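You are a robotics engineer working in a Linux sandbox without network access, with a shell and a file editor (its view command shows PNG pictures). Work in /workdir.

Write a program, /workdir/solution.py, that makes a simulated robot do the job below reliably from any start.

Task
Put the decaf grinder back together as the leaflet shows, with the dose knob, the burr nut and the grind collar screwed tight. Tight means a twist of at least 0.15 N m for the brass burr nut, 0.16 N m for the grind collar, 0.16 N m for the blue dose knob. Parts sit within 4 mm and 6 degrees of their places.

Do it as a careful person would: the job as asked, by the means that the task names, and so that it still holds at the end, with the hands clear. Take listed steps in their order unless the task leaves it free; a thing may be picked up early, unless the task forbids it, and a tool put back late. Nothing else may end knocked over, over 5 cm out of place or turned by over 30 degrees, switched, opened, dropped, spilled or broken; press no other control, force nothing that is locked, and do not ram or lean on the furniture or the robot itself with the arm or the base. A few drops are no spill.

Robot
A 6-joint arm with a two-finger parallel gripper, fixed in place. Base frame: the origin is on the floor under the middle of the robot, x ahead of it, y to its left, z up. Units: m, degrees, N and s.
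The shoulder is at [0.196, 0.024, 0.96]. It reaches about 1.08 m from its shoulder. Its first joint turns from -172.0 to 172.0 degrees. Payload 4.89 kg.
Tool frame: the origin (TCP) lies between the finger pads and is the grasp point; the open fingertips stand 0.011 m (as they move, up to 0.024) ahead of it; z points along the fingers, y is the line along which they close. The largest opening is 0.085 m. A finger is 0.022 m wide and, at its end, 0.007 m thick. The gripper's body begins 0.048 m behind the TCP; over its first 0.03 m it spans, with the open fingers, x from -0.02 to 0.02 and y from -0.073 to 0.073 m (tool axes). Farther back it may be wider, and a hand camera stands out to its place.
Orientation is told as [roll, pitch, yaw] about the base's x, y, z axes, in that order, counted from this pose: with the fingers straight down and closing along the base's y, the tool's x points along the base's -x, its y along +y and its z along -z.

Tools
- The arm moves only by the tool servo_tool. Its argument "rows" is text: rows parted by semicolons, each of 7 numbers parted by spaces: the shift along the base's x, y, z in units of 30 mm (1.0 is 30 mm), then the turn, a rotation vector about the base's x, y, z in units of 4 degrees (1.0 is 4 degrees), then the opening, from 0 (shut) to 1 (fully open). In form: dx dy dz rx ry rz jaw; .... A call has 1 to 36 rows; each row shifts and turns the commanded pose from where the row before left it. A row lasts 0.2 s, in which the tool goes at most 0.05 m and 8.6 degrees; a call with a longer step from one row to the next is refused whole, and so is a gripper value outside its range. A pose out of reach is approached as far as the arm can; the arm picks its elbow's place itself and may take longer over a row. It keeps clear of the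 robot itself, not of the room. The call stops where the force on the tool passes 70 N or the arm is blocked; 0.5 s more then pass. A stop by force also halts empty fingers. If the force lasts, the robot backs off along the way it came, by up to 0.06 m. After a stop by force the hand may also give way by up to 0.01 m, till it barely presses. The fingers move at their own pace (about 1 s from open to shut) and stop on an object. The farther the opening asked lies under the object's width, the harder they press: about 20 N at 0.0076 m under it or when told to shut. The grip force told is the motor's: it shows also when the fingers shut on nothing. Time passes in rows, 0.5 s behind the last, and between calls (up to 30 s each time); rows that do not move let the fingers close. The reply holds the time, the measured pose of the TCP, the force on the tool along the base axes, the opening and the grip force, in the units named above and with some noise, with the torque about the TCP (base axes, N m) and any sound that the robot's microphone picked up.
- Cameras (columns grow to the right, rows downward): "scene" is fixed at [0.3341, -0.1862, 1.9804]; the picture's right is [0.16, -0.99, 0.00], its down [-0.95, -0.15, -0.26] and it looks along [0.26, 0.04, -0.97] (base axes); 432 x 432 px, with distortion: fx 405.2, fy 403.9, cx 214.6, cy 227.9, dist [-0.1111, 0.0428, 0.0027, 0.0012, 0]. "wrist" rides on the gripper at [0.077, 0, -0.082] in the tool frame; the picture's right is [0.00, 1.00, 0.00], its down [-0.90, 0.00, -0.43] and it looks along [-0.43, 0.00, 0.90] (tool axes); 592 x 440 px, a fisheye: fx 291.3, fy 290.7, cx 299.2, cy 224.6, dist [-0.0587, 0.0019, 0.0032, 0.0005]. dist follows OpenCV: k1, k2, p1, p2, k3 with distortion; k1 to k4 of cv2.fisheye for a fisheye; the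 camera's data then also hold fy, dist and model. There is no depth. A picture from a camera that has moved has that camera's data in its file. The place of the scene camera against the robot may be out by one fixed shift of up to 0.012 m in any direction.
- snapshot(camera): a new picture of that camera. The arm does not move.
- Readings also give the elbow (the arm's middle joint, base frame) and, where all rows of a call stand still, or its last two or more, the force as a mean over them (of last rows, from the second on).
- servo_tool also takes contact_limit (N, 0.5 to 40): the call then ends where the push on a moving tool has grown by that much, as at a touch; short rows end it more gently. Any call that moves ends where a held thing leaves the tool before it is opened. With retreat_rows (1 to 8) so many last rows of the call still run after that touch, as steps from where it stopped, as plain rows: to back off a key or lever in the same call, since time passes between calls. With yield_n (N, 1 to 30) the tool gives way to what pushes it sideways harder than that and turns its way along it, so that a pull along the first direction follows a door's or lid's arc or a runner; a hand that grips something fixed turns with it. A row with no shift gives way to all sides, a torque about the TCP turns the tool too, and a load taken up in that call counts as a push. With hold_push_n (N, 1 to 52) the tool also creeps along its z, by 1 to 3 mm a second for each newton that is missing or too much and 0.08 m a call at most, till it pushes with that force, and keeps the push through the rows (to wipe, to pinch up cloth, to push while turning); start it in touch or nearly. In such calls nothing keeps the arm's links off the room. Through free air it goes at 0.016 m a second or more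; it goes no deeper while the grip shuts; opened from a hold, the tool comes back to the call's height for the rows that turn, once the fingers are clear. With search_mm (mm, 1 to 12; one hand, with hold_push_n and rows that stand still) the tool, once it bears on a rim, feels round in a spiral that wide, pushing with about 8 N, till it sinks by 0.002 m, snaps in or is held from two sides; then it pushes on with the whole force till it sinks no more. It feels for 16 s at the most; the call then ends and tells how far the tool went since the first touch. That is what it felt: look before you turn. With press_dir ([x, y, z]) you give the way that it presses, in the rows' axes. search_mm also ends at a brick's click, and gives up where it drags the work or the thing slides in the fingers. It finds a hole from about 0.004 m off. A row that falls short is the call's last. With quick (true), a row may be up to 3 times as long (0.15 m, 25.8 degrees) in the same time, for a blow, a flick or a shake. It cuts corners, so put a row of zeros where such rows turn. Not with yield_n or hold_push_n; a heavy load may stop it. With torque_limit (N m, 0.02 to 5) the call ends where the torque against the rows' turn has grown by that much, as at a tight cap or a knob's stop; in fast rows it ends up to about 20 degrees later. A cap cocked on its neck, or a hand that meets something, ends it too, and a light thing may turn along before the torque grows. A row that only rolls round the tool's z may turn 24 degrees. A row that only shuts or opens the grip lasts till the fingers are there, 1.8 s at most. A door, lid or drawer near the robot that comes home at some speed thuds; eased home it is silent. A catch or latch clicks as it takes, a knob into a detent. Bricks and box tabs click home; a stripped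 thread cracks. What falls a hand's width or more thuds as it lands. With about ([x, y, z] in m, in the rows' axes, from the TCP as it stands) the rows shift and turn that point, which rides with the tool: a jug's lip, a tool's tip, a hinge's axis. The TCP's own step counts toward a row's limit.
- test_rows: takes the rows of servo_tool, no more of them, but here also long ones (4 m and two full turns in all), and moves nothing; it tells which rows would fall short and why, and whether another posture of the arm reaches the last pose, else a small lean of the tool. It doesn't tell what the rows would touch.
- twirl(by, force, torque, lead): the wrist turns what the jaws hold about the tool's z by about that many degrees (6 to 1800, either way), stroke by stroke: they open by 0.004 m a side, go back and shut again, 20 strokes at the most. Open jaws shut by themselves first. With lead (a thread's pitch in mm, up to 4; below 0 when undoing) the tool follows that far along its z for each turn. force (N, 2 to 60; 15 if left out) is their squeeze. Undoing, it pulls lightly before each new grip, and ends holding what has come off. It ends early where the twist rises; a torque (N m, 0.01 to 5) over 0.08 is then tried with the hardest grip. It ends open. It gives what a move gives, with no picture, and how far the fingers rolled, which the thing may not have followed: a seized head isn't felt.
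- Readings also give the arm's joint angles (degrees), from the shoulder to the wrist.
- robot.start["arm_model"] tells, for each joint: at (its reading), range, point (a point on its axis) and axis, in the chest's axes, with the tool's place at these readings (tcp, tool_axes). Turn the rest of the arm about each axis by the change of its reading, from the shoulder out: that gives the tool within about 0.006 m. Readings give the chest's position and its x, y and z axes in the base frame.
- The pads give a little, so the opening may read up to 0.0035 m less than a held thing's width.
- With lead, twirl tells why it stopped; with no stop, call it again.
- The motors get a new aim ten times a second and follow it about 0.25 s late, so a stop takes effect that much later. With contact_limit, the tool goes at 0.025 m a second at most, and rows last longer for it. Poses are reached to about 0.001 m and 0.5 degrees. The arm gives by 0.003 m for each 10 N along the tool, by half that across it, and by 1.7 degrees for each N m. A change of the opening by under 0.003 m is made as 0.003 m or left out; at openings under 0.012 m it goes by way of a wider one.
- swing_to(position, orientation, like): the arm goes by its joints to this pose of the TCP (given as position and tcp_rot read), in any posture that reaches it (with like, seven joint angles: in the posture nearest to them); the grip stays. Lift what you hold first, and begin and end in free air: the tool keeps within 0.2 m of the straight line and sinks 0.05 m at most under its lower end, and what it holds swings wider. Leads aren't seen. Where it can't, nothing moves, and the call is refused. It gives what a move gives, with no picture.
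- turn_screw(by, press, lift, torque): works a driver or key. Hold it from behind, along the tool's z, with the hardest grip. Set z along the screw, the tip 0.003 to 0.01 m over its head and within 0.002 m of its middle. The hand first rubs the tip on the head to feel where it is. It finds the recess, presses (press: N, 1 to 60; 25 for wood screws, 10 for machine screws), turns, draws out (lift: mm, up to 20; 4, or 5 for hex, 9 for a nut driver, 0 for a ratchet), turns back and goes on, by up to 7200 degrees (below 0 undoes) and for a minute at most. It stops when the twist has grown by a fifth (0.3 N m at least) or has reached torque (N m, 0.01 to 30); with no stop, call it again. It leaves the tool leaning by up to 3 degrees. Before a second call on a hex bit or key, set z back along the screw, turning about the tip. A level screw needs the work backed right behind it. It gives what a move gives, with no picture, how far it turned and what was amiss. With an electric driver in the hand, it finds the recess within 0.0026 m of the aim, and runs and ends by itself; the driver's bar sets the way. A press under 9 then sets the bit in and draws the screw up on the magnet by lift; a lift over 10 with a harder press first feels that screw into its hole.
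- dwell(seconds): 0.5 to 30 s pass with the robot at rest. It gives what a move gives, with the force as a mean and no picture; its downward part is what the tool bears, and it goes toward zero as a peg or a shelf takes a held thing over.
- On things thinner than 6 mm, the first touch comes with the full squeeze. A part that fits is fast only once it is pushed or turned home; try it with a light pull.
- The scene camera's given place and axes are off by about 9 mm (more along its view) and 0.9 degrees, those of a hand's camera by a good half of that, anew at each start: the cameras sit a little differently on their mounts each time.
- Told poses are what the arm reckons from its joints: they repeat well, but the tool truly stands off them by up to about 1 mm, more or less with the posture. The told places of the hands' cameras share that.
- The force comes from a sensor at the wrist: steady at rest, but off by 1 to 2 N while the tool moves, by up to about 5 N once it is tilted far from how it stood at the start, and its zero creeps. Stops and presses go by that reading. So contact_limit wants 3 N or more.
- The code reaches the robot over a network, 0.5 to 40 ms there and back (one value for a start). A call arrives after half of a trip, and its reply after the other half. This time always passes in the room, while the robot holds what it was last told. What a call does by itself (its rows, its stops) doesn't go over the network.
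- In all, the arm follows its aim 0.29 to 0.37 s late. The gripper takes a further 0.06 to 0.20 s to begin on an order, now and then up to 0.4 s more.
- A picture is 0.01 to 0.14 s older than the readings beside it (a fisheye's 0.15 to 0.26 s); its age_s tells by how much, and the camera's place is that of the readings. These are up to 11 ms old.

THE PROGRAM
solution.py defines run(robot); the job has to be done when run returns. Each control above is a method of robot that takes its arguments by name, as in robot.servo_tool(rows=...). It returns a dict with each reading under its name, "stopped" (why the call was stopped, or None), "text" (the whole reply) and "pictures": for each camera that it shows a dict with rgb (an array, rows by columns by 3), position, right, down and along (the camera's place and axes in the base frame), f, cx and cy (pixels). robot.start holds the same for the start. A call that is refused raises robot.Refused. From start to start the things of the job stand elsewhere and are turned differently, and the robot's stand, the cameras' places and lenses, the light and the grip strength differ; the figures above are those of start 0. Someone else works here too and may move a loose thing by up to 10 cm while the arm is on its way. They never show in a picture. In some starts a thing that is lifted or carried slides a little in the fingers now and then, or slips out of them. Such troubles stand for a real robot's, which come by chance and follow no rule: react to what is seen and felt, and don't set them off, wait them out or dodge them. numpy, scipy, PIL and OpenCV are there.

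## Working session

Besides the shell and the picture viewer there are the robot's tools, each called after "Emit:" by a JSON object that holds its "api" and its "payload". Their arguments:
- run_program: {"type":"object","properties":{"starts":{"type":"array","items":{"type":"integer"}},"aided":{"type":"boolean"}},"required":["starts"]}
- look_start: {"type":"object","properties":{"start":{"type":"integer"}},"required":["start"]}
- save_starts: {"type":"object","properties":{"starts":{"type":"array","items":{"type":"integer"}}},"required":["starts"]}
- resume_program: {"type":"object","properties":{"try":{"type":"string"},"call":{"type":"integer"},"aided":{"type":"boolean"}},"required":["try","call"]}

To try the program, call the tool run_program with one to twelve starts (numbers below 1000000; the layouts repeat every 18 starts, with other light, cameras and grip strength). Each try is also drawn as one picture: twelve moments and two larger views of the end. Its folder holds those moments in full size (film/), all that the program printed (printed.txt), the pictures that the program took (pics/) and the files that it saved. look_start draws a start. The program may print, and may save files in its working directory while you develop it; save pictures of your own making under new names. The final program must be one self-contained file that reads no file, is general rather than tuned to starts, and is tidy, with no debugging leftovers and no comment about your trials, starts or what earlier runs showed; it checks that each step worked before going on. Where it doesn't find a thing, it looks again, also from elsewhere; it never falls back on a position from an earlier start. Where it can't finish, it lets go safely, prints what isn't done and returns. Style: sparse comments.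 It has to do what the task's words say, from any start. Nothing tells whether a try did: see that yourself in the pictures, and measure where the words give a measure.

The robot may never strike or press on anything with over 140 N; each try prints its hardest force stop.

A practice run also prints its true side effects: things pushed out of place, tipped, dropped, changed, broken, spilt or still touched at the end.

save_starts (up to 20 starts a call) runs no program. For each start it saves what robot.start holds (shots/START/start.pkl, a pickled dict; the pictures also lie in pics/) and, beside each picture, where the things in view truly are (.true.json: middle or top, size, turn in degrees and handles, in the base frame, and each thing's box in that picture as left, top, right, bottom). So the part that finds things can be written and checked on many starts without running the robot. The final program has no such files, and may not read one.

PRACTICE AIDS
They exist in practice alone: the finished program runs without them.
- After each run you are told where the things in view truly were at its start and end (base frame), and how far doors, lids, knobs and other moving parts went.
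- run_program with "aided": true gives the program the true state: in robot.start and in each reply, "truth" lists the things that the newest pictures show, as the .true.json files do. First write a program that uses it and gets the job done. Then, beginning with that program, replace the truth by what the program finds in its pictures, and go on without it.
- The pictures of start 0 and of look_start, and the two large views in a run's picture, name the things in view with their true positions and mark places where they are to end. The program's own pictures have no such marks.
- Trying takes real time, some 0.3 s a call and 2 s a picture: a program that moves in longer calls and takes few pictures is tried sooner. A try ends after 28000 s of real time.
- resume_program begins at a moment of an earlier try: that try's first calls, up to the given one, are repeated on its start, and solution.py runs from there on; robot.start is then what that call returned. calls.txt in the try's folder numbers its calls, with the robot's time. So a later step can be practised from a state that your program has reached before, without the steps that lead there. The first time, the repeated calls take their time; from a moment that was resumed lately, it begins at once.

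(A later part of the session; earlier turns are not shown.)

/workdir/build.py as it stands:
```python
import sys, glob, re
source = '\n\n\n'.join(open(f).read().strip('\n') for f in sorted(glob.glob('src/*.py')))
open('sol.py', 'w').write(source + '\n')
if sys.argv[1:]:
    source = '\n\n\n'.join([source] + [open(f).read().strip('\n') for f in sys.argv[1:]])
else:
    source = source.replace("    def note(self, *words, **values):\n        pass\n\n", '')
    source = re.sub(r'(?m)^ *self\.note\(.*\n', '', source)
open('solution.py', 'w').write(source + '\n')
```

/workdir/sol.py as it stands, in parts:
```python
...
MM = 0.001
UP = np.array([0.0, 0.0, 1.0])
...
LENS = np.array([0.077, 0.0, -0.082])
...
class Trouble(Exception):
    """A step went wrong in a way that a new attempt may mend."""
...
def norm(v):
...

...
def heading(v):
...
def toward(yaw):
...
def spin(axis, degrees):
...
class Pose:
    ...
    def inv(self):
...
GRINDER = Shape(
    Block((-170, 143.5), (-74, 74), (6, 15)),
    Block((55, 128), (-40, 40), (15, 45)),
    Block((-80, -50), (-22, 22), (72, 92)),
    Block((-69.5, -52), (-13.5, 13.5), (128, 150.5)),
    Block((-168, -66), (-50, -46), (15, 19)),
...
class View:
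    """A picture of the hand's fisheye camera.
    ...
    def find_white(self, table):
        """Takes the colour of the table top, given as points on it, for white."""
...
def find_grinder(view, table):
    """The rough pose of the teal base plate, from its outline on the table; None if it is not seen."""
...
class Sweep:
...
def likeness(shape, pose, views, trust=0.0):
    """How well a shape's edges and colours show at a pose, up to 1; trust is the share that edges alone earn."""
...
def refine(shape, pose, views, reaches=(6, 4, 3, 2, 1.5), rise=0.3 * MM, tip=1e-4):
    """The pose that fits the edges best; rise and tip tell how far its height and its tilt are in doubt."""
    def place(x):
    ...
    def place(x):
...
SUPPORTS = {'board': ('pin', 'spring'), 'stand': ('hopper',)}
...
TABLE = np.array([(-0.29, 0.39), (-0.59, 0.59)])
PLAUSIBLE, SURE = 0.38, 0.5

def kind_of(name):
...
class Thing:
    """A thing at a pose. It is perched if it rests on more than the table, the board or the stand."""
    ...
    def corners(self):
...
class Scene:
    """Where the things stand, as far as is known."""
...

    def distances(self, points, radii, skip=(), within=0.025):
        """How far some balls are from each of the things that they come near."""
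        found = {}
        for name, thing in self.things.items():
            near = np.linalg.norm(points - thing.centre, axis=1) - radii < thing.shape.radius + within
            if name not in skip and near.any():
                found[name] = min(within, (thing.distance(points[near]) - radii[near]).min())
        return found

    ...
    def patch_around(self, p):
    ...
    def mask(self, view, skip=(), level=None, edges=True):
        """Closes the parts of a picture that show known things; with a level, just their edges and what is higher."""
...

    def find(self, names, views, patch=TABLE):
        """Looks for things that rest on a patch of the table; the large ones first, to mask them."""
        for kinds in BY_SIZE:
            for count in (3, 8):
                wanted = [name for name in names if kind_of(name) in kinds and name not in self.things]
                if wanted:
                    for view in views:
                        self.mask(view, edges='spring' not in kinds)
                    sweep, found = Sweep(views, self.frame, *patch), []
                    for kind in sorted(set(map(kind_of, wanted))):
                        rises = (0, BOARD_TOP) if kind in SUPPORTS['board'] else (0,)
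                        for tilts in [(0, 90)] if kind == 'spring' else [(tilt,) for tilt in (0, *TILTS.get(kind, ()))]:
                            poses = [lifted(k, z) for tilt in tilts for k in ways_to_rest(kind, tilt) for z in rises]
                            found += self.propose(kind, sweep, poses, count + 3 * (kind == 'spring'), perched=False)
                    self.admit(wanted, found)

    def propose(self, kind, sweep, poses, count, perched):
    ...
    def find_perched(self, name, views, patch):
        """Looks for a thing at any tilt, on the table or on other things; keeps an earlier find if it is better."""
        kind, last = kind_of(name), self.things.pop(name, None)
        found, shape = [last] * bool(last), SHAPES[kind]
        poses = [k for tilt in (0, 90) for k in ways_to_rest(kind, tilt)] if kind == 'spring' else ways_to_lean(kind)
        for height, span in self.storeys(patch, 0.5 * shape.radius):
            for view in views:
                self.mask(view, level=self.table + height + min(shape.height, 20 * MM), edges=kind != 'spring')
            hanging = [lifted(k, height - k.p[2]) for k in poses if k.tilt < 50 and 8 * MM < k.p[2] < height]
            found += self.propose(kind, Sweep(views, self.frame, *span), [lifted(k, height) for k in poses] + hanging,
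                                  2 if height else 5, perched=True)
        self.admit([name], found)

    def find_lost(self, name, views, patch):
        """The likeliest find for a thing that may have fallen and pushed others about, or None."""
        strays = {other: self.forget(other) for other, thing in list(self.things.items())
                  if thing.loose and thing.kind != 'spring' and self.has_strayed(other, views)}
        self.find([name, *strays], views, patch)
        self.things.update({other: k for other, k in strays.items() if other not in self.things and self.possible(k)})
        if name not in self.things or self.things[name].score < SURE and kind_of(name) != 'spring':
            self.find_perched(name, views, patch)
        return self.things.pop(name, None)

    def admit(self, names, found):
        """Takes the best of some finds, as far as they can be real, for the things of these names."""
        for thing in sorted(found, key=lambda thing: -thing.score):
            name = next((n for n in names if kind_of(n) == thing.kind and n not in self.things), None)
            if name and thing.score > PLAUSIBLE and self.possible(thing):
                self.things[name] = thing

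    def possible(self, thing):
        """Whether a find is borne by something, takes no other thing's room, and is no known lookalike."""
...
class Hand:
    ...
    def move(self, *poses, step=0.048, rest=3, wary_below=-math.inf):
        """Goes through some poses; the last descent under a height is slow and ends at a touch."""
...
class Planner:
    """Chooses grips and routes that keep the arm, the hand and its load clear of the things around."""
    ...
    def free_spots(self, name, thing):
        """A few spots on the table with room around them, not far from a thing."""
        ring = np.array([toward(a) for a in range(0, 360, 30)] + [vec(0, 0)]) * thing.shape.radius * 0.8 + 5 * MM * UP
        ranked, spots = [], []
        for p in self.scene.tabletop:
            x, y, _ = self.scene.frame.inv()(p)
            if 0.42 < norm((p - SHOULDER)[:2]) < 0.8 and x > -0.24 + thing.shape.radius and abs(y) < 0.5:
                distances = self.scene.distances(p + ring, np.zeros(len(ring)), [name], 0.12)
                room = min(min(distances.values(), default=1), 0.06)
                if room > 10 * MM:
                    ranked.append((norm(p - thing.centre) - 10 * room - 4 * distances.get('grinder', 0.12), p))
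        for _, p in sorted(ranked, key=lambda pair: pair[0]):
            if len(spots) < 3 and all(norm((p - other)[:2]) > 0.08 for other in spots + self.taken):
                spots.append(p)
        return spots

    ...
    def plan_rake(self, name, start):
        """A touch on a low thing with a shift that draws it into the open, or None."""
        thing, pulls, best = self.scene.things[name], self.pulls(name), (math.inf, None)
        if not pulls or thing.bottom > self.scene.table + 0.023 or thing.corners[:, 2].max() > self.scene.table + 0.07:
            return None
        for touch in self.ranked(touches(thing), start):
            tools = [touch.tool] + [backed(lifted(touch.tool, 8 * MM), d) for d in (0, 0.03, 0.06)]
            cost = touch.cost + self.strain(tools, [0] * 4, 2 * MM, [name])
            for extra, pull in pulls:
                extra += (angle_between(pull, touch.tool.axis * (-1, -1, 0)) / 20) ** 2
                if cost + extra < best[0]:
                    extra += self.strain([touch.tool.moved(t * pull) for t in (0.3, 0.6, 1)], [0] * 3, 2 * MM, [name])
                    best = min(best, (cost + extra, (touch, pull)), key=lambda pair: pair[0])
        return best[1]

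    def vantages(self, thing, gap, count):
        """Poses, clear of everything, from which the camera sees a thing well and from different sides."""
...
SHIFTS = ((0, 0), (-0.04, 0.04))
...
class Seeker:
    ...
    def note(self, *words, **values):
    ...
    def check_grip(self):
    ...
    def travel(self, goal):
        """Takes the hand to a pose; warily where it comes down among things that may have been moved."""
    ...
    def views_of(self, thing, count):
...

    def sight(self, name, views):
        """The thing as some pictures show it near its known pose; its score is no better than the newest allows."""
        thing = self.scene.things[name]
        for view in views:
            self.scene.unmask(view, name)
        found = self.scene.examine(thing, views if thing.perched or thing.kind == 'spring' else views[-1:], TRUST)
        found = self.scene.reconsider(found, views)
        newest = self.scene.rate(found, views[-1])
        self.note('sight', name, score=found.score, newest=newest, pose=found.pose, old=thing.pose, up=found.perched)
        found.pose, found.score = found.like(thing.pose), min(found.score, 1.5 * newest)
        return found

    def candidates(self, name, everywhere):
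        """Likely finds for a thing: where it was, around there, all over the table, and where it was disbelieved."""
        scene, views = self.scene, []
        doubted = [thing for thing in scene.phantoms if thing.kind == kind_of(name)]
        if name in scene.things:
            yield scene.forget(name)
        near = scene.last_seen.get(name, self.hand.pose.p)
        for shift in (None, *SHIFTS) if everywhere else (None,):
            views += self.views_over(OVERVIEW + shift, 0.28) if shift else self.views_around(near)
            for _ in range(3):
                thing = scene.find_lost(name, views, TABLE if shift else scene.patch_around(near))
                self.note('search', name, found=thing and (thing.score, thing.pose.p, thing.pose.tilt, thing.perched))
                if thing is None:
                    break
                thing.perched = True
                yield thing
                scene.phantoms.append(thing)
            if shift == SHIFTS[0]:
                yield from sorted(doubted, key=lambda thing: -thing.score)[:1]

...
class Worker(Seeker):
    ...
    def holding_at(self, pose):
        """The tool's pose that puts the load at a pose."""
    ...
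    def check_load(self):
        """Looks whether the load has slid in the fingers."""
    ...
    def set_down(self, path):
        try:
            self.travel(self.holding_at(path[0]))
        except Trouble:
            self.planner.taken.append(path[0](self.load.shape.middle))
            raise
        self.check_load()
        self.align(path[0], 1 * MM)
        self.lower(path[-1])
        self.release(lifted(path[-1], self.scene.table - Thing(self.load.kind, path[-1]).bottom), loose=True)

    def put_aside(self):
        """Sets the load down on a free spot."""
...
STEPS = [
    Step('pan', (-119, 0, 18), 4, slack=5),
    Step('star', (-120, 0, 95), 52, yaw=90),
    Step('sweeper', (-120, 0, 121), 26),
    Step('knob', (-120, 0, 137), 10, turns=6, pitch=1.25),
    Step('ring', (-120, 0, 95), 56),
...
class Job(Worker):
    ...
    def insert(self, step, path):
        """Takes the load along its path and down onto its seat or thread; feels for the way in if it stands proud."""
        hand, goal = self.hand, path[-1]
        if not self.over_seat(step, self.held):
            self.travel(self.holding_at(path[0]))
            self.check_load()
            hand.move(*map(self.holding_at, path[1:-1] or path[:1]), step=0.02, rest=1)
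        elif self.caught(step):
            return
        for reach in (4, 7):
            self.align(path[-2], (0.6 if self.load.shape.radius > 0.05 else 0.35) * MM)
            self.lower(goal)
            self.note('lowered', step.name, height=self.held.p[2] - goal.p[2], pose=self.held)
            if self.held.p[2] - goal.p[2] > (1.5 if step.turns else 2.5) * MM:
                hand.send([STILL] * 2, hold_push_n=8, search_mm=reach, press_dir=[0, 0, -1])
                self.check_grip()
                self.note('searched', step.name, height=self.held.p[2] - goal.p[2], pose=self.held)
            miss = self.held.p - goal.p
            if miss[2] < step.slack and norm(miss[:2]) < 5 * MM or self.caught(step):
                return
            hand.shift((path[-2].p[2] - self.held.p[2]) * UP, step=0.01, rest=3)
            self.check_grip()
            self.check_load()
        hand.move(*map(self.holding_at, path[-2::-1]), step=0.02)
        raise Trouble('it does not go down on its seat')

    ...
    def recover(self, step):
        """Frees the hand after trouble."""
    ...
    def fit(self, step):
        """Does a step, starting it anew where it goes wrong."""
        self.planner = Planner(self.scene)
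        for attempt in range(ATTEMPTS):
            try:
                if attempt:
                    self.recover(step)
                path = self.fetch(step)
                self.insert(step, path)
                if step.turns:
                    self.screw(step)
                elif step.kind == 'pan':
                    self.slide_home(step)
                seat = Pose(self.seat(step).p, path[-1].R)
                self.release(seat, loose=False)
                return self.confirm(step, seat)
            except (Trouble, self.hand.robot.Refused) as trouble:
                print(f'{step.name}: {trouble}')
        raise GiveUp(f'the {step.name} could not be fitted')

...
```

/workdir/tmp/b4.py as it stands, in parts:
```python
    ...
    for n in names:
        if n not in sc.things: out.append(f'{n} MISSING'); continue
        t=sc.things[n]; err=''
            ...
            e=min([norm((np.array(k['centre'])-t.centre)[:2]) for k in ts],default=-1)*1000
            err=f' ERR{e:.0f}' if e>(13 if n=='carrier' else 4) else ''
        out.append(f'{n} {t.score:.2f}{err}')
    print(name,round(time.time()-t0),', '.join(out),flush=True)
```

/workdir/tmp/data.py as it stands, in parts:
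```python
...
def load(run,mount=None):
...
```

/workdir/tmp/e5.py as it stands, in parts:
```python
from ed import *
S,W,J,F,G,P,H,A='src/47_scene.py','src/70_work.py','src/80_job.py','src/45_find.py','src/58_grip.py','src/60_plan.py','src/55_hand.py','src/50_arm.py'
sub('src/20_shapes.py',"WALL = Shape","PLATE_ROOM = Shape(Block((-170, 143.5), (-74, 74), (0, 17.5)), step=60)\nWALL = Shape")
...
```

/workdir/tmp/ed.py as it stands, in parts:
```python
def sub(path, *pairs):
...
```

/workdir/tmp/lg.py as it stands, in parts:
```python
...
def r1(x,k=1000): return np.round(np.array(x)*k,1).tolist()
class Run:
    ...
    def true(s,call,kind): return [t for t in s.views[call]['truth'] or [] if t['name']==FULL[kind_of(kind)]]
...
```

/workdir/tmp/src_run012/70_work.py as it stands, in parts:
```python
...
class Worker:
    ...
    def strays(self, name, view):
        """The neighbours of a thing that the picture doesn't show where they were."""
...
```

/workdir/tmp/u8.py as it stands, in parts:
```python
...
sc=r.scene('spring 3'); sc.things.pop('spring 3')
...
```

```bash
cd /workdir; python3 - <<'E'
import sys; sys.path.insert(0,'tmp')
from ed import *
sub('src/47_scene.py',"PLAUSIBLE, SURE = 0.38, 0.5","FAINT, PLAUSIBLE, SURE = 0.18, 0.38, 0.5",
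"def find(self, names, views, patch=TABLE):","def find(self, names, views, patch=TABLE, least=PLAUSIBLE):",
"                    self.admit(wanted, found)\n","                    self.admit(wanted, found, least)\n",
"        self.admit([name], found)\n","        self.admit([name], found, PLAUSIBLE)\n",
"def admit(self, names, found):","def admit(self, names, found, least):",
"if name and thing.score > PLAUSIBLE and","if name and thing.score > least and",
"def find_lost(self, name, views, patch):","def find_lost(self, name, views, patch, last_resort):",
"""        self.things.update({other: k for other, k in strays.items() if other not in self.things and self.possible(k)})
        if name not in self.things or self.things[name].score < SURE and kind_of(name) != 'spring':
            self.find_perched(name, views, patch)
""","""        if name not in self.things or self.things[name].score < SURE and kind_of(name) != 'spring':
            self.find_perched(name, views, patch)
        if last_resort:
            self.find([name], views, patch, FAINT)
        self.things.update({other: k for other, k in strays.items() if other not in self.things and self.possible(k)})
""",
'''    def distances(self, points''','''    def follow(self, grinder):
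        """Moves the grinder on the map, with all that is fitted to it."""
        for name, thing in self.things.items():
            if not thing.loose and name not in ('leaflet', 'wall'):
                thing.pose = grinder * self.frame.inv() * thing.pose
        self.frame = grinder

    def distances(self, points''')
sub('src/70_work.py',"""                thing = scene.find_lost(name, views, TABLE if shift else scene.patch_around(near))
""","""                thing = scene.find_lost(name, views, TABLE if shift else scene.patch_around(near), shift == SHIFTS[-1])
""",
'''    def sight(self, name, views):''','''    def review_grinder(self):
        """Looks whether the grinder has been pushed from its place."""
        scene = self.scene
        views = self.views_of(scene.things['grinder'], 3)
        for view in views:
            scene.mask(view, ['grinder'], edges=False)
        pose = refine(GRINDER, scene.frame, views, (16, 14, 12, 10, 8, 6, 4, 3, 2, 1.5), rise=0.001 * MM)
        self.note('review', 'grinder', pose=pose, scores=[likeness(GRINDER, k, views) for k in (pose, scene.frame)])
        if likeness(GRINDER, pose, views) > max(0.3, 1.25 * likeness(GRINDER, scene.frame, views)):
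            scene.follow(pose)

    def sight(self, name, views):''',
"""        try:
            self.travel(self.holding_at(path[0]))
        except Trouble:
            self.planner.taken.append(path[0](self.load.shape.middle))
            raise
        self.check_load()
""","""        name = self.load.name
        self.planner.taken.append(path[0](self.load.shape.middle))
        self.travel(self.holding_at(path[0]))
        self.check_load()
""",
"""Thing(self.load.kind, path[-1]).bottom), loose=True)
""","""Thing(self.load.kind, path[-1]).bottom), loose=True)
        self.scene.things[name].perched = True
""")
sub('src/60_plan.py',"for other in spots + self.taken)","for other in spots + self.taken[-3:])",
"thing.bottom > self.scene.table + 0.023 or thing.corners[:, 2].max() > self.scene.table + 0.07:","thing.bottom > self.scene.table + 0.023:")
sub('src/80_job.py',"""            hand.move(*map(self.holding_at, path[1:-1] or path[:1]), step=0.02, rest=1)
""","""            if hand.move(*map(self.holding_at, path[1:-1] or path[:1]), step=0.02, rest=1, wary_below=math.inf):
                self.check_grip()
                raise Trouble('it met something on its way in')
""","""                    self.recover(step)
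""","""                    self.recover(step)
                if attempt > 1:
                    self.review_grinder()
""")
E
python3 build.py dev/log.py; cat > tmp/b9.py <<'E'
import sys,time; sys.path.insert(0,'tmp')
from lg import *
import sol
rng=np.random.default_rng(0)
def bright(r,c,gain):
    v=r.view(c); e=r.views[c]
    rgb=np.uint8(np.clip(np.minimum(v.rgb*gain,255)+rng.normal(0,1.0,v.rgb.shape),0,255))
    w=View({**e['picture'],'rgb':rgb},Pose(*e['tool']),e['gap'],r.mount); w.find_white(r.top); return w
name=sys.argv[1]
for gain in map(float,sys.argv[2:]):
    r=Run(name); cs=sorted(r.views)[1:13]
    views=[bright(r,c,gain) for c in cs]; sc=Scene(r.g)
    names=[*SUPPORTS, *(s.name for s in STEPS)]
    sc.find(names,views); sc.find(names,views,TABLE,FAINT); out=[]
    for n in names:
        if n not in sc.things: out.append(f'{n} MISSING'); continue
        t=sc.things[n]; err=''
        if n not in SUPPORTS:
            ts=[k for c in cs for k in r.true(c,n)]
            e=min([norm((np.array(k['centre'])-t.centre)[:2]) for k in ts],default=-1)*1000
            err=f' ERR{e:.0f}' if e>(13 if n=='carrier' else 4) else ''
        out.append(f'{n} {t.score:.2f}{err}')
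    print(name,gain,', '.join(out),flush=True)
E
python3 tmp/b9.py 024_start127 1.06 1.12 & python3 tmp/b9.py 022_start110 1.08 1.16; wait
```

```text
022_start110 1.08 board 0.68, stand 0.52, pan 0.80, star 0.46, sweeper 0.43, knob 0.86, ring 0.43, doser lid 0.53, burr 0.85, nut 0.84, spring 1 0.66, spring 2 0.59, spring 3 0.53, carrier 0.48, collar 0.82, pin 0.75, hopper 0.66, guard 0.75, hopper lid 0.90
024_start127 1.06 board 0.70, stand 0.53, pan 0.82, star 0.37, sweeper 0.76, knob 0.79, ring 0.29 ERR870, doser lid 0.70, burr 0.78, nut 0.77, spring 1 0.69, spring 2 0.67, spring 3 0.65, carrier 0.51, collar 0.84, pin 0.70, hopper 0.64, guard 0.81, hopper lid 0.87
022_start110 1.16 board 0.68, stand 0.54, pan 0.80, star 0.42, sweeper 0.27, knob 0.81, ring 0.31, doser lid 0.41, burr 0.85, nut 0.84, spring 1 0.66, spring 2 0.59, spring 3 0.53, carrier 0.47, collar 0.83, pin 0.75, hopper 0.67, guard 0.75, hopper lid 0.90
024_start127 1.12 board 0.70, stand 0.53, pan 0.82, star 0.34, sweeper 0.75, knob 0.69, ring 0.29 ERR870, doser lid 0.65, burr 0.78, nut 0.75, spring 1 0.70, spring 2 0.67, spring 3 0.66, carrier 0.51, collar 0.84, pin 0.70, hopper 0.63, guard 0.81, hopper lid 0.87
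```

```bash
cd /workdir; cat > tmp/b10.py <<'E'
import sys,time; sys.path.insert(0,'tmp')
from lg import *
for name in sys.argv[1:]:
    r=Run(name); cs=sorted(r.views); done=0; t0=None
    for i in range(14,len(cs)-3):
        tri=cs[i:i+3]; P=[r.g.inv()(Pose(*r.views[c]['tool'])(LENS)) for c in tri]
        if tri[0]>done and tri[0]>r.states[0]['call'] and all(norm(p[:2])<0.22 and p[2]>0.3 for p in P) and tri[2]-tri[0]<7:
            done=tri[0]+100; sc=r.scene(tri[0]); views=[r.view(c) for c in tri]
            for v in views: sc.mask(v,['grinder'],edges=False)
            pose = refine(GRINDER, sc.frame, views, (16, 14, 12, 10, 8, 6, 4, 3, 2, 1.5), rise=0.001 * MM)
            t=[t for t in views[0].truth or [] if 'grinder' in t['name']]
            print(name,tri[0],r1(r.g.inv()(pose.p)),round(pose.yaw-r.g.yaw,1),[round(likeness(GRINDER,k,views),2) for k in (pose,sc.frame)],t and (r1(r.g.inv()(np.array(t[0]['centre']))),t[0]['yaw']),flush=True)
            if tri[0]>1300: break
E
python3 tmp/b10.py 024_start131 & python3 tmp/b10.py 024_start127 024_start129 024_start125; wait; python3 - <<'E'
import sys; sys.path.insert(0,'tmp')
from lg import *
r=Run('024_start125')
for c in (100,600):
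    sc=r.scene(c); pl=Planner(sc)
    print([(r1(r.g.inv()(k(LENS))),round(heading(-k.R[:,0])-r.g.yaw)) for k in pl.vantages(sc.things['grinder'],0.03,3)])
E
```

```text
024_start127 237 [-0.1, -0.2, 0.0] 0.1 [0.68, 0.68] []
024_start131 573 [5.6, 4.2, 0.0] -2.2 [0.14, 0.01] []
024_start127 511 [0.0, -0.1, 0.0] 0.0 [0.78, 0.79] ([-13.6, -0.7, 106.3], -135.0)
024_start131 887 [7.2, 4.4, 0.0] -1.8 [0.19, 0.1] []
024_start127 620 [0.3, -0.1, 0.0] 0.0 [0.79, 0.79] ([-13.6, -0.7, 106.3], -135.0)
024_start131 1736 [5.8, 4.0, 0.0] -1.9 [0.18, 0.06] []
024_start127 735 [0.2, -0.2, 0.0] 0.0 [0.79, 0.79] ([-13.6, -0.7, 106.3], -135.0)
024_start127 843 [0.0, -0.3, 0.0] 0.1 [0.76, 0.76] ([-13.6, -0.7, 106.3], -135.0)
024_start127 947 [0.1, 0.2, -0.0] 0.0 [0.79, 0.79] ([-13.6, -0.7, 106.3], -135.0)
024_start129 231 [0.4, -0.1, 0.0] -0.0 [0.77, 0.77] []
024_start129 333 [0.3, -0.5, -0.0] 0.1 [0.75, 0.74] []
024_start129 556 [0.4, -0.4, 0.0] -0.4 [0.74, 0.74] []
024_start125 67 [0.7, 0.8, 0.0] -0.4 [0.74, 0.74] []
024_start125 340 [0.6, 0.1, 0.0] 0.1 [0.75, 0.75] []
024_start125 493 [0.4, 0.3, 0.0] -0.0 [0.8, 0.79] ([-13.6, -1.6, 105.7], -90.0)
[([-163.7, -102.3, 392.5], -11), ([-113.7, 148.6, 392.5], -11), ([-41.1, 3.7, 392.5], -11)]
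[([-49.0, 5.2, 472.5], -11), ([-46.6, -169.1, 392.5], -11), ([-113.7, 148.6, 392.5], -11)]
```

```bash
cd /workdir; cat > tmp/b11.py <<'E'
import sys,time; sys.path.insert(0,'tmp')
from lg import *
RE=(16, 14, 12, 10, 8, 6, 4, 3, 2, 1.5)
for name,c0 in (('024_start131',573),('024_start131',887),('024_start131',1736),('024_start125',493),('024_start129',231)):
    r=Run(name); tri=[c for c in sorted(r.views) if c>=c0][:3]; sc=r.scene(tri[0]); views=[r.view(c) for c in tri]
    for v in views: sc.mask(v,['grinder'],edges=False)
    for v in views:
        g=find_grinder(v,sc.table)
        if g:
            pose=refine(GRINDER,g,views,RE); print(name,c0,'rough',r1(r.g.inv()(pose.p)),round(pose.yaw-r.g.yaw,1),round(likeness(GRINDER,pose,views),2))
    if '131' not in name:
        for d,a in ((5,2),(10,3),(15,5),(25,8)):
            print(d,a,[round(likeness(GRINDER,refine(GRINDER,r.g*Pose(toward(y)*d*MM,spin(UP,a*(-1)**k)),views,RE),views),2) for k,y in enumerate(range(0,360,60))])
r=Run('024_start131'); last=None
for c in sorted(r.views):
    t=[t for t in r.views[c]['truth'] or [] if 'grinder' in t['name']]
    if t and (last is None or norm(np.array(t[0]['centre'])-last)>0.002): last=np.array(t[0]['centre']); print(c,r1(r.g.inv()(last)),t[0]['yaw'])
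E
python3 tmp/b11.py
```

```text
024_start131 573 rough [46.6, 2.7, -0.0] -2.2 0.72
024_start131 887 rough [46.7, 3.4, -0.2] -1.7 0.74
024_start131 1736 rough [47.2, 3.2, -0.6] -1.8 0.7
024_start125 493 rough [0.4, 0.1, 0.4] -0.0 0.79
024_start125 493 rough [0.4, 0.1, 0.4] -0.0 0.79
024_start125 493 rough [0.4, 0.1, 0.4] -0.0 0.8
5 2 [0.8, 0.8, 0.79, 0.8, 0.79, 0.79]
10 3 [0.8, 0.79, 0.79, 0.79, 0.79, 0.8]
15 5 [0.79, 0.45, 0.79, 0.79, 0.79, 0.79]
25 8 [0.14, 0.48, 0.28, 0.39, 0.24, 0.23]
024_start129 231 rough [0.3, -0.1, 0.2] -0.0 0.77
5 2 [0.77, 0.77, 0.77, 0.77, 0.77, 0.77]
10 3 [0.77, 0.77, 0.77, 0.77, 0.77, 0.77]
15 5 [0.77, 0.77, 0.77, 0.77, 0.77, 0.77]
25 8 [0.12, 0.2, 0.5, 0.5, 0.2, 0.21]
29 [-13.5, -1.5, 105.4] -90.0
181 [13.5, 3.4, 105.4] -93.0
209 [32.5, 2.4, 105.4] -92.0
2291 [60.4, -22.7, 105.4] -78.0
2609 [254.2, 302.9, 133.4] -90.0
2705 [60.4, -22.7, 105.4] -78.0
2828 [254.2, 302.9, 133.4] -90.0
2833 [60.4, -22.7, 105.4] -78.0
2923 [254.2, 302.9, 133.4] -90.0
2935 [60.4, -22.7, 105.4] -78.0
3117 [254.2, 302.9, 133.4] -90.0
3189 [60.4, -22.7, 105.4] -78.0
```

```bash
cd /workdir; python3 - <<'E'
import sys; sys.path.insert(0,'tmp')
from ed import *
sub('src/70_work.py',"""        pose = refine(GRINDER, scene.frame, views, (16, 14, 12, 10, 8, 6, 4, 3, 2, 1.5), rise=0.001 * MM)
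""","""        guesses = filter(None, [scene.frame, *(find_grinder(view, scene.table) for view in views)])
        pose = max((refine(GRINDER, k, views, (16, 14, 12, 10, 8, 6, 4, 3, 2, 1.5), rise=0.001 * MM) for k in guesses),
                   key=lambda k: likeness(GRINDER, k, views))
""")
E
python3 build.py dev/log.py; awk 'length>120{print FILENAME": "FNR}' src/*.py; cat tmp/mock.py | head -80
```

```text
import sys,pickle,time,copy,random; sys.path.insert(0,'.')
import sol; from sol import *
res={**pickle.load(open('tmp/scenes_new0.pkl','rb')),**pickle.load(open('tmp/scenes_new1.pkl','rb'))}
S0=pickle.load(open('shots/0/start.pkl','rb'))
CAM=Pose(S0['position'],FINGERS_DOWN).inv()*told_camera(S0['pictures']['wrist'])
import os,traceback; LOUD=os.environ.get('LOUD')
class Mock:
    class Refused(Exception): pass
    def __init__(s,run,slip):
        s.g=Pose(*res[run]['grinder'][1:]); s.sc=Scene(s.g); s.pl=Planner(s.sc); s.slip=slip
        for n,(k,p,R) in res[run].items():
            if k not in('leaflet','grinder','wall'):
                t=Thing(k,Pose(p,R))
                if k=='spring' and t.pose.tilt>20 and t.bottom>s.sc.table+0.004: t=Thing(k,Pose((*t.centre[:2],s.sc.floors(t)[-1]),s.g.R))
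                s.sc.things[n]=t
        s.pose=Pose(S0['position'],FINGERS_DOWN); s.gap=0.085; s.t=0; s.held=None; s.start={**S0}; s.bad={}; s.trace=[]; s.carry=0; s.twirled=0; s.pics=0; s.picks=0
    def reading(s,stopped=None,**k):
        return dict(time_s=s.t,position=list(s.pose.p),tcp_rot=list(Rotation.from_matrix(s.pose.R@FINGERS_DOWN).as_euler('xyz',degrees=True)),finger_gap=s.gap,ft_force=[0,0,0],stopped=stopped,text='',**k)
    def snapshot(s,camera):
        c=s.pose*CAM; s.pics+=1; return dict(pictures={'wrist':{**S0['pictures']['wrist'],'position':c.p,'right':c.R[:,0],'down':c.R[:,1],'along':c.R[:,2]}})
    def letgo(s):
        n,l=s.held; s.sc.things[n]=Thing(l.kind,s.pose*l.pose); s.held=None
    def twirl(s,by,force,torque=None,lead=0):
        assert 6<=abs(by)<=1800
        st=[k for k in STEPS if k.name==s.held[0]][0]; r=min(by,st.turns*360-s.twirled); s.twirled+=r; s.pose=lifted(s.pose,-r/360*lead*MM); s.t+=r/360*25
        return s.reading('the twist at the wrist rose to the torque asked for' if r<by else None,**{'fingers rolled':r})
    def servo_tool(s,rows,contact_limit=None,**k):
        rows=[np.array(r.split(),float) for r in rows.split(';')]; assert len(rows)<=36
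        for r in rows:
            assert norm(r[:3])*0.03<=0.0501 and norm(r[3:6])*4<=8.6,r
            s.t+=max(0.2,norm(r[:3])*0.03/0.025 if contact_limit else 0)
            s.pose=Pose(s.pose.p+r[:3]*0.03,Rotation.from_rotvec(r[3:6]*4,degrees=True).as_matrix()@s.pose.R)
            want=r[6]*0.085
            if s.held and want>s.gap+0.002: s.letgo()
            if not s.held:
                was,s.gap=s.gap,want
                if want==0:
                    X=np.stack(np.meshgrid(np.arange(-10,10.1,2)*MM,np.arange(-1,1.001,0.02)*was/2,tip_reach(was-0.012)-np.arange(1,20,2)*MM),-1).reshape(-1,3)
                    hits={n:X[t.distance(s.pose(X))<0] for n,t in s.sc.things.items() if t.kind in HOLDS}; n=max(hits,key=lambda n:len(hits[n]))
                    t=s.sc.things[n]
                    if len(hits[n]):
                        s.held=(n,Thing(t.kind,s.pose.inv()*t.pose)); del s.sc.things[n]; s.gap=np.ptp(hits[n][:,1])+0.0005; s.carry=0; s.twirled=0; s.t+=1; s.doom=random.uniform(3,40) if random.random()<s.slip else 1e9; s.picks+=1
            if not Posture(s.pose).sound: s.bad['unsound',s.held and s.held[0]]=round(Posture(s.pose).twist),round(Posture(s.pose).span,3)
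            if not contact_limit and norm(r[:3])>0:
                d,h=s.pl.gaps(s.pose,s.gap,load=s.held and s.held[1])
                for n,x in {**d,'table':h}.items():
                    if x<0.0 and n!='leaflet' and LOUD: print('      hit',n,round(x*1000,1),np.round(s.g.inv()(s.pose.p)*1000),np.round(s.g.R.T@s.pose.axis,2),[f.name for f in traceback.extract_stack()[-7:-1]])
                    if x<0.0 and n!='leaflet': s.bad[n,s.held and s.held[0]]=min(s.bad.get((n,s.held and s.held[0]),9),round(x*1000,1))
            if s.held:
                n,l=s.held; p=s.pose*l.pose; low=p(l.shape.corners)[:,2].min(); s.trace.append((n,s.g.inv()(p(l.shape.middle)),low-s.sc.table)); s.carry+=1
                st=[k for k in STEPS if k.name==n][0]; seat=s.g(st.seat); near=norm((p.p-seat)[:2])<0.01
                if s.carry>s.doom:
                    tilt=random.choice((0,*TILTS.get(l.kind,()))); s.held=None; s.gap=0
                    for k in range(999):
                        c=p(l.shape.middle)+vec(random.gauss(0,0.01+k*0.001),random.gauss(0,0.01+k*0.001))
                        t=Thing(l.kind,Pose((*c[:2],s.sc.floors(Thing('nut',Pose(c)))[-1]),spin(UP,random.uniform(0,360)))*resting(l.shape,spin((0,1,0),tilt))); P=t.pose(t.shape.skin)+0.002*UP
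                        if min(s.sc.distances(P,np.zeros(len(P)),['leaflet']).values(),default=1)>0.001 and s.g.inv()(c)[0]>-0.28: break
                    s.sc.things[n]=t; s.last=(n,tilt,np.round(s.g.inv()(t.centre)*1000).tolist(),{k:round(float(v)*1000) for k,v in s.sc.distances(P,np.zeros(len(P)),['leaflet',n],0.05).items() if v<0.05})
                    print('   mock slip',n,tilt); return s.reading('the held thing left the tool')
                floor=seat[2]+st.thread if near else s.sc.table
                if contact_limit and n=='pan' and near and r[2]==0 and s.g.inv()(p.p)[0]>-0.118: return s.reading('contact')
                if contact_limit and low<floor: s.pose=lifted(s.pose,floor-low); return s.reading('contact')
        s.t+=0.6
        return s.reading()
def play(run,slip=0):
    m=Mock(run,slip)
    def register(self): self.scene=Scene(m.g); self.planner=Planner(self.scene); self.hand.move(Pose((0.62,-0.12,1.2),tool_axes(0))); return []
    def find(self,names,views,*a,**k):
        for n in names:
            if n not in self.things and n in m.sc.things: self.things[n]=Thing(m.sc.things[n].kind,m.sc.things[n].pose,score=0.9)
    Seeker.register=register; Scene.find=find; Scene.find_perched=lambda *a:None; Scene.mask=lambda *a,**k:None
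    Scene.examine=lambda self,th,v,*a:next((Thing(t.kind,t.pose,score=0.9) for t in m.sc.things.values() if t.kind==th.kind and norm(t.centre-th.centre)<0.008),Thing(th.kind,th.pose))
    sol.refine=lambda sh,p,v,r=None:p; sol.likeness=lambda sh,p,v,*a:0.8*any(t.shape is sh and norm(t.centre-p(sh.middle))<0.009 for t in m.sc.things.values()); sol.sag=lambda sh,p,*a:p; sol.match_outline=lambda sh,ps,v,reach=0:(sol.likeness(sh,ps[0],v),ps[0])
    t0=time.time(); sol.run(m); print(run,'cpu',round(time.time()-t0),'sim',round(m.t),'pics',m.pics,'picks',m.picks,m.bad,getattr(m,'last',''),flush=True)
    return m
def draw(m,run):
    im=np.full((760,1260,3),255,np.uint8); f=lambda p:(int(630-p[1]*1000),int(430-p[0]*1000))
    for n,(k,p,R) in res[run].items():
        for so in SHAPES[k].solids: cv2.fillConvexPoly(im,cv2.convexHull(np.int32([f(q) for q in m.g.inv()(Pose(p,R)(so.hull))])),(200,200,200))
    for (n,p,h),(n2,q,h2) in zip(m.trace,m.trace[1:]):
```

```bash
cd /workdir; sed -i 's/sol.refine=lambda sh,p,v,r=None:p/sol.refine=lambda sh,p,v,r=None,**k:p/' tmp/mock.py; tail -8 tmp/mock.py; (timeout 200 python3 tmp/mock.py 0.3 p0 | grep -v "mock slip\|slipped" | cut -c1-200 > tmp/m0.txt 2>&1) & (timeout 200 python3 tmp/mock.py 0.3 p1 | grep -v "mock slip\|slipped" | cut -c1-200 > tmp/m1.txt 2>&1); wait; cat tmp/m0.txt tmp/m1.txt
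```

```text
        for so in SHAPES[k].solids: cv2.fillConvexPoly(im,cv2.convexHull(np.int32([f(q) for q in m.g.inv()(Pose(p,R)(so.hull))])),(200,200,200))
    for (n,p,h),(n2,q,h2) in zip(m.trace,m.trace[1:]):
        if n==n2: c=min(1,max(h,h2)/0.15); cv2.line(im,f(p),f(q),(0,int(200*(1-c)),int(255*c)),2)
        else: cv2.putText(im,n2,f(q),0,0.5,(255,0,0))
    return im
if __name__=='__main__':
    for i,run in enumerate(res):
        if any(run.endswith('t'+a) or a=='p%d'%(i%2) for a in sys.argv[2:]): random.seed(run+sys.argv[1]); play(run,float(sys.argv[1]))
The grinder is assembled.
runs/010_start0 cpu 36 sim 998 pics 132 picks 21 {('hopper', 'burr'): np.float64(-1.3)} ('spring 3', 0, [-78.0, 185.0, 8.0], {})
The grinder is assembled.
runs/010_start3 cpu 59 sim 1129 pics 156 picks 24 {('unsound', None): (-31, 0.811)} ('guard', 108.5, [-31.0, -149.0, 15.0], {'grinder': 48, 'plate': 47, 'stand': 8})
The grinder is assembled.
runs/011_start20 cpu 45 sim 1052 pics 146 picks 23 {('unsound', None): (-13, 0.811)} ('guard', 108.5, [-133.0, -114.0, 15.0], {'grinder': 11, 'plate': 11, 'pan': 41})
The grinder is assembled.
runs/011_start27 cpu 34 sim 1063 pics 151 picks 23 {} ('hopper lid', 0, [214.0, -170.0, 14.0], {'stand': 33})
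The grinder is assembled.
runs/010_start10 cpu 72 sim 1144 pics 170 picks 25 {} ('hopper lid', 0, [16.0, 135.0, 14.0], {'grinder': 4, 'plate': 4})
pin: the hand did not get where it was sent
The grinder is assembled.
runs/010_start8 cpu 90 sim 1295 pics 202 picks 29 {('ring', None): np.float64(-0.4), ('pin', None): np.float64(-1.7), ('table', 'pin'): np.float64(-2.0)} ('pin', 90, [-235.0, -69.0, 7.0], {})
```

```bash
cd /workdir; python3 build.py dev/log.py; rm -rf tmp/src_run025; cp -r src tmp/src_run025; rm -rf keep/022_start11[1-5] keep/024_start131/pics
```

```text
(no output)
```

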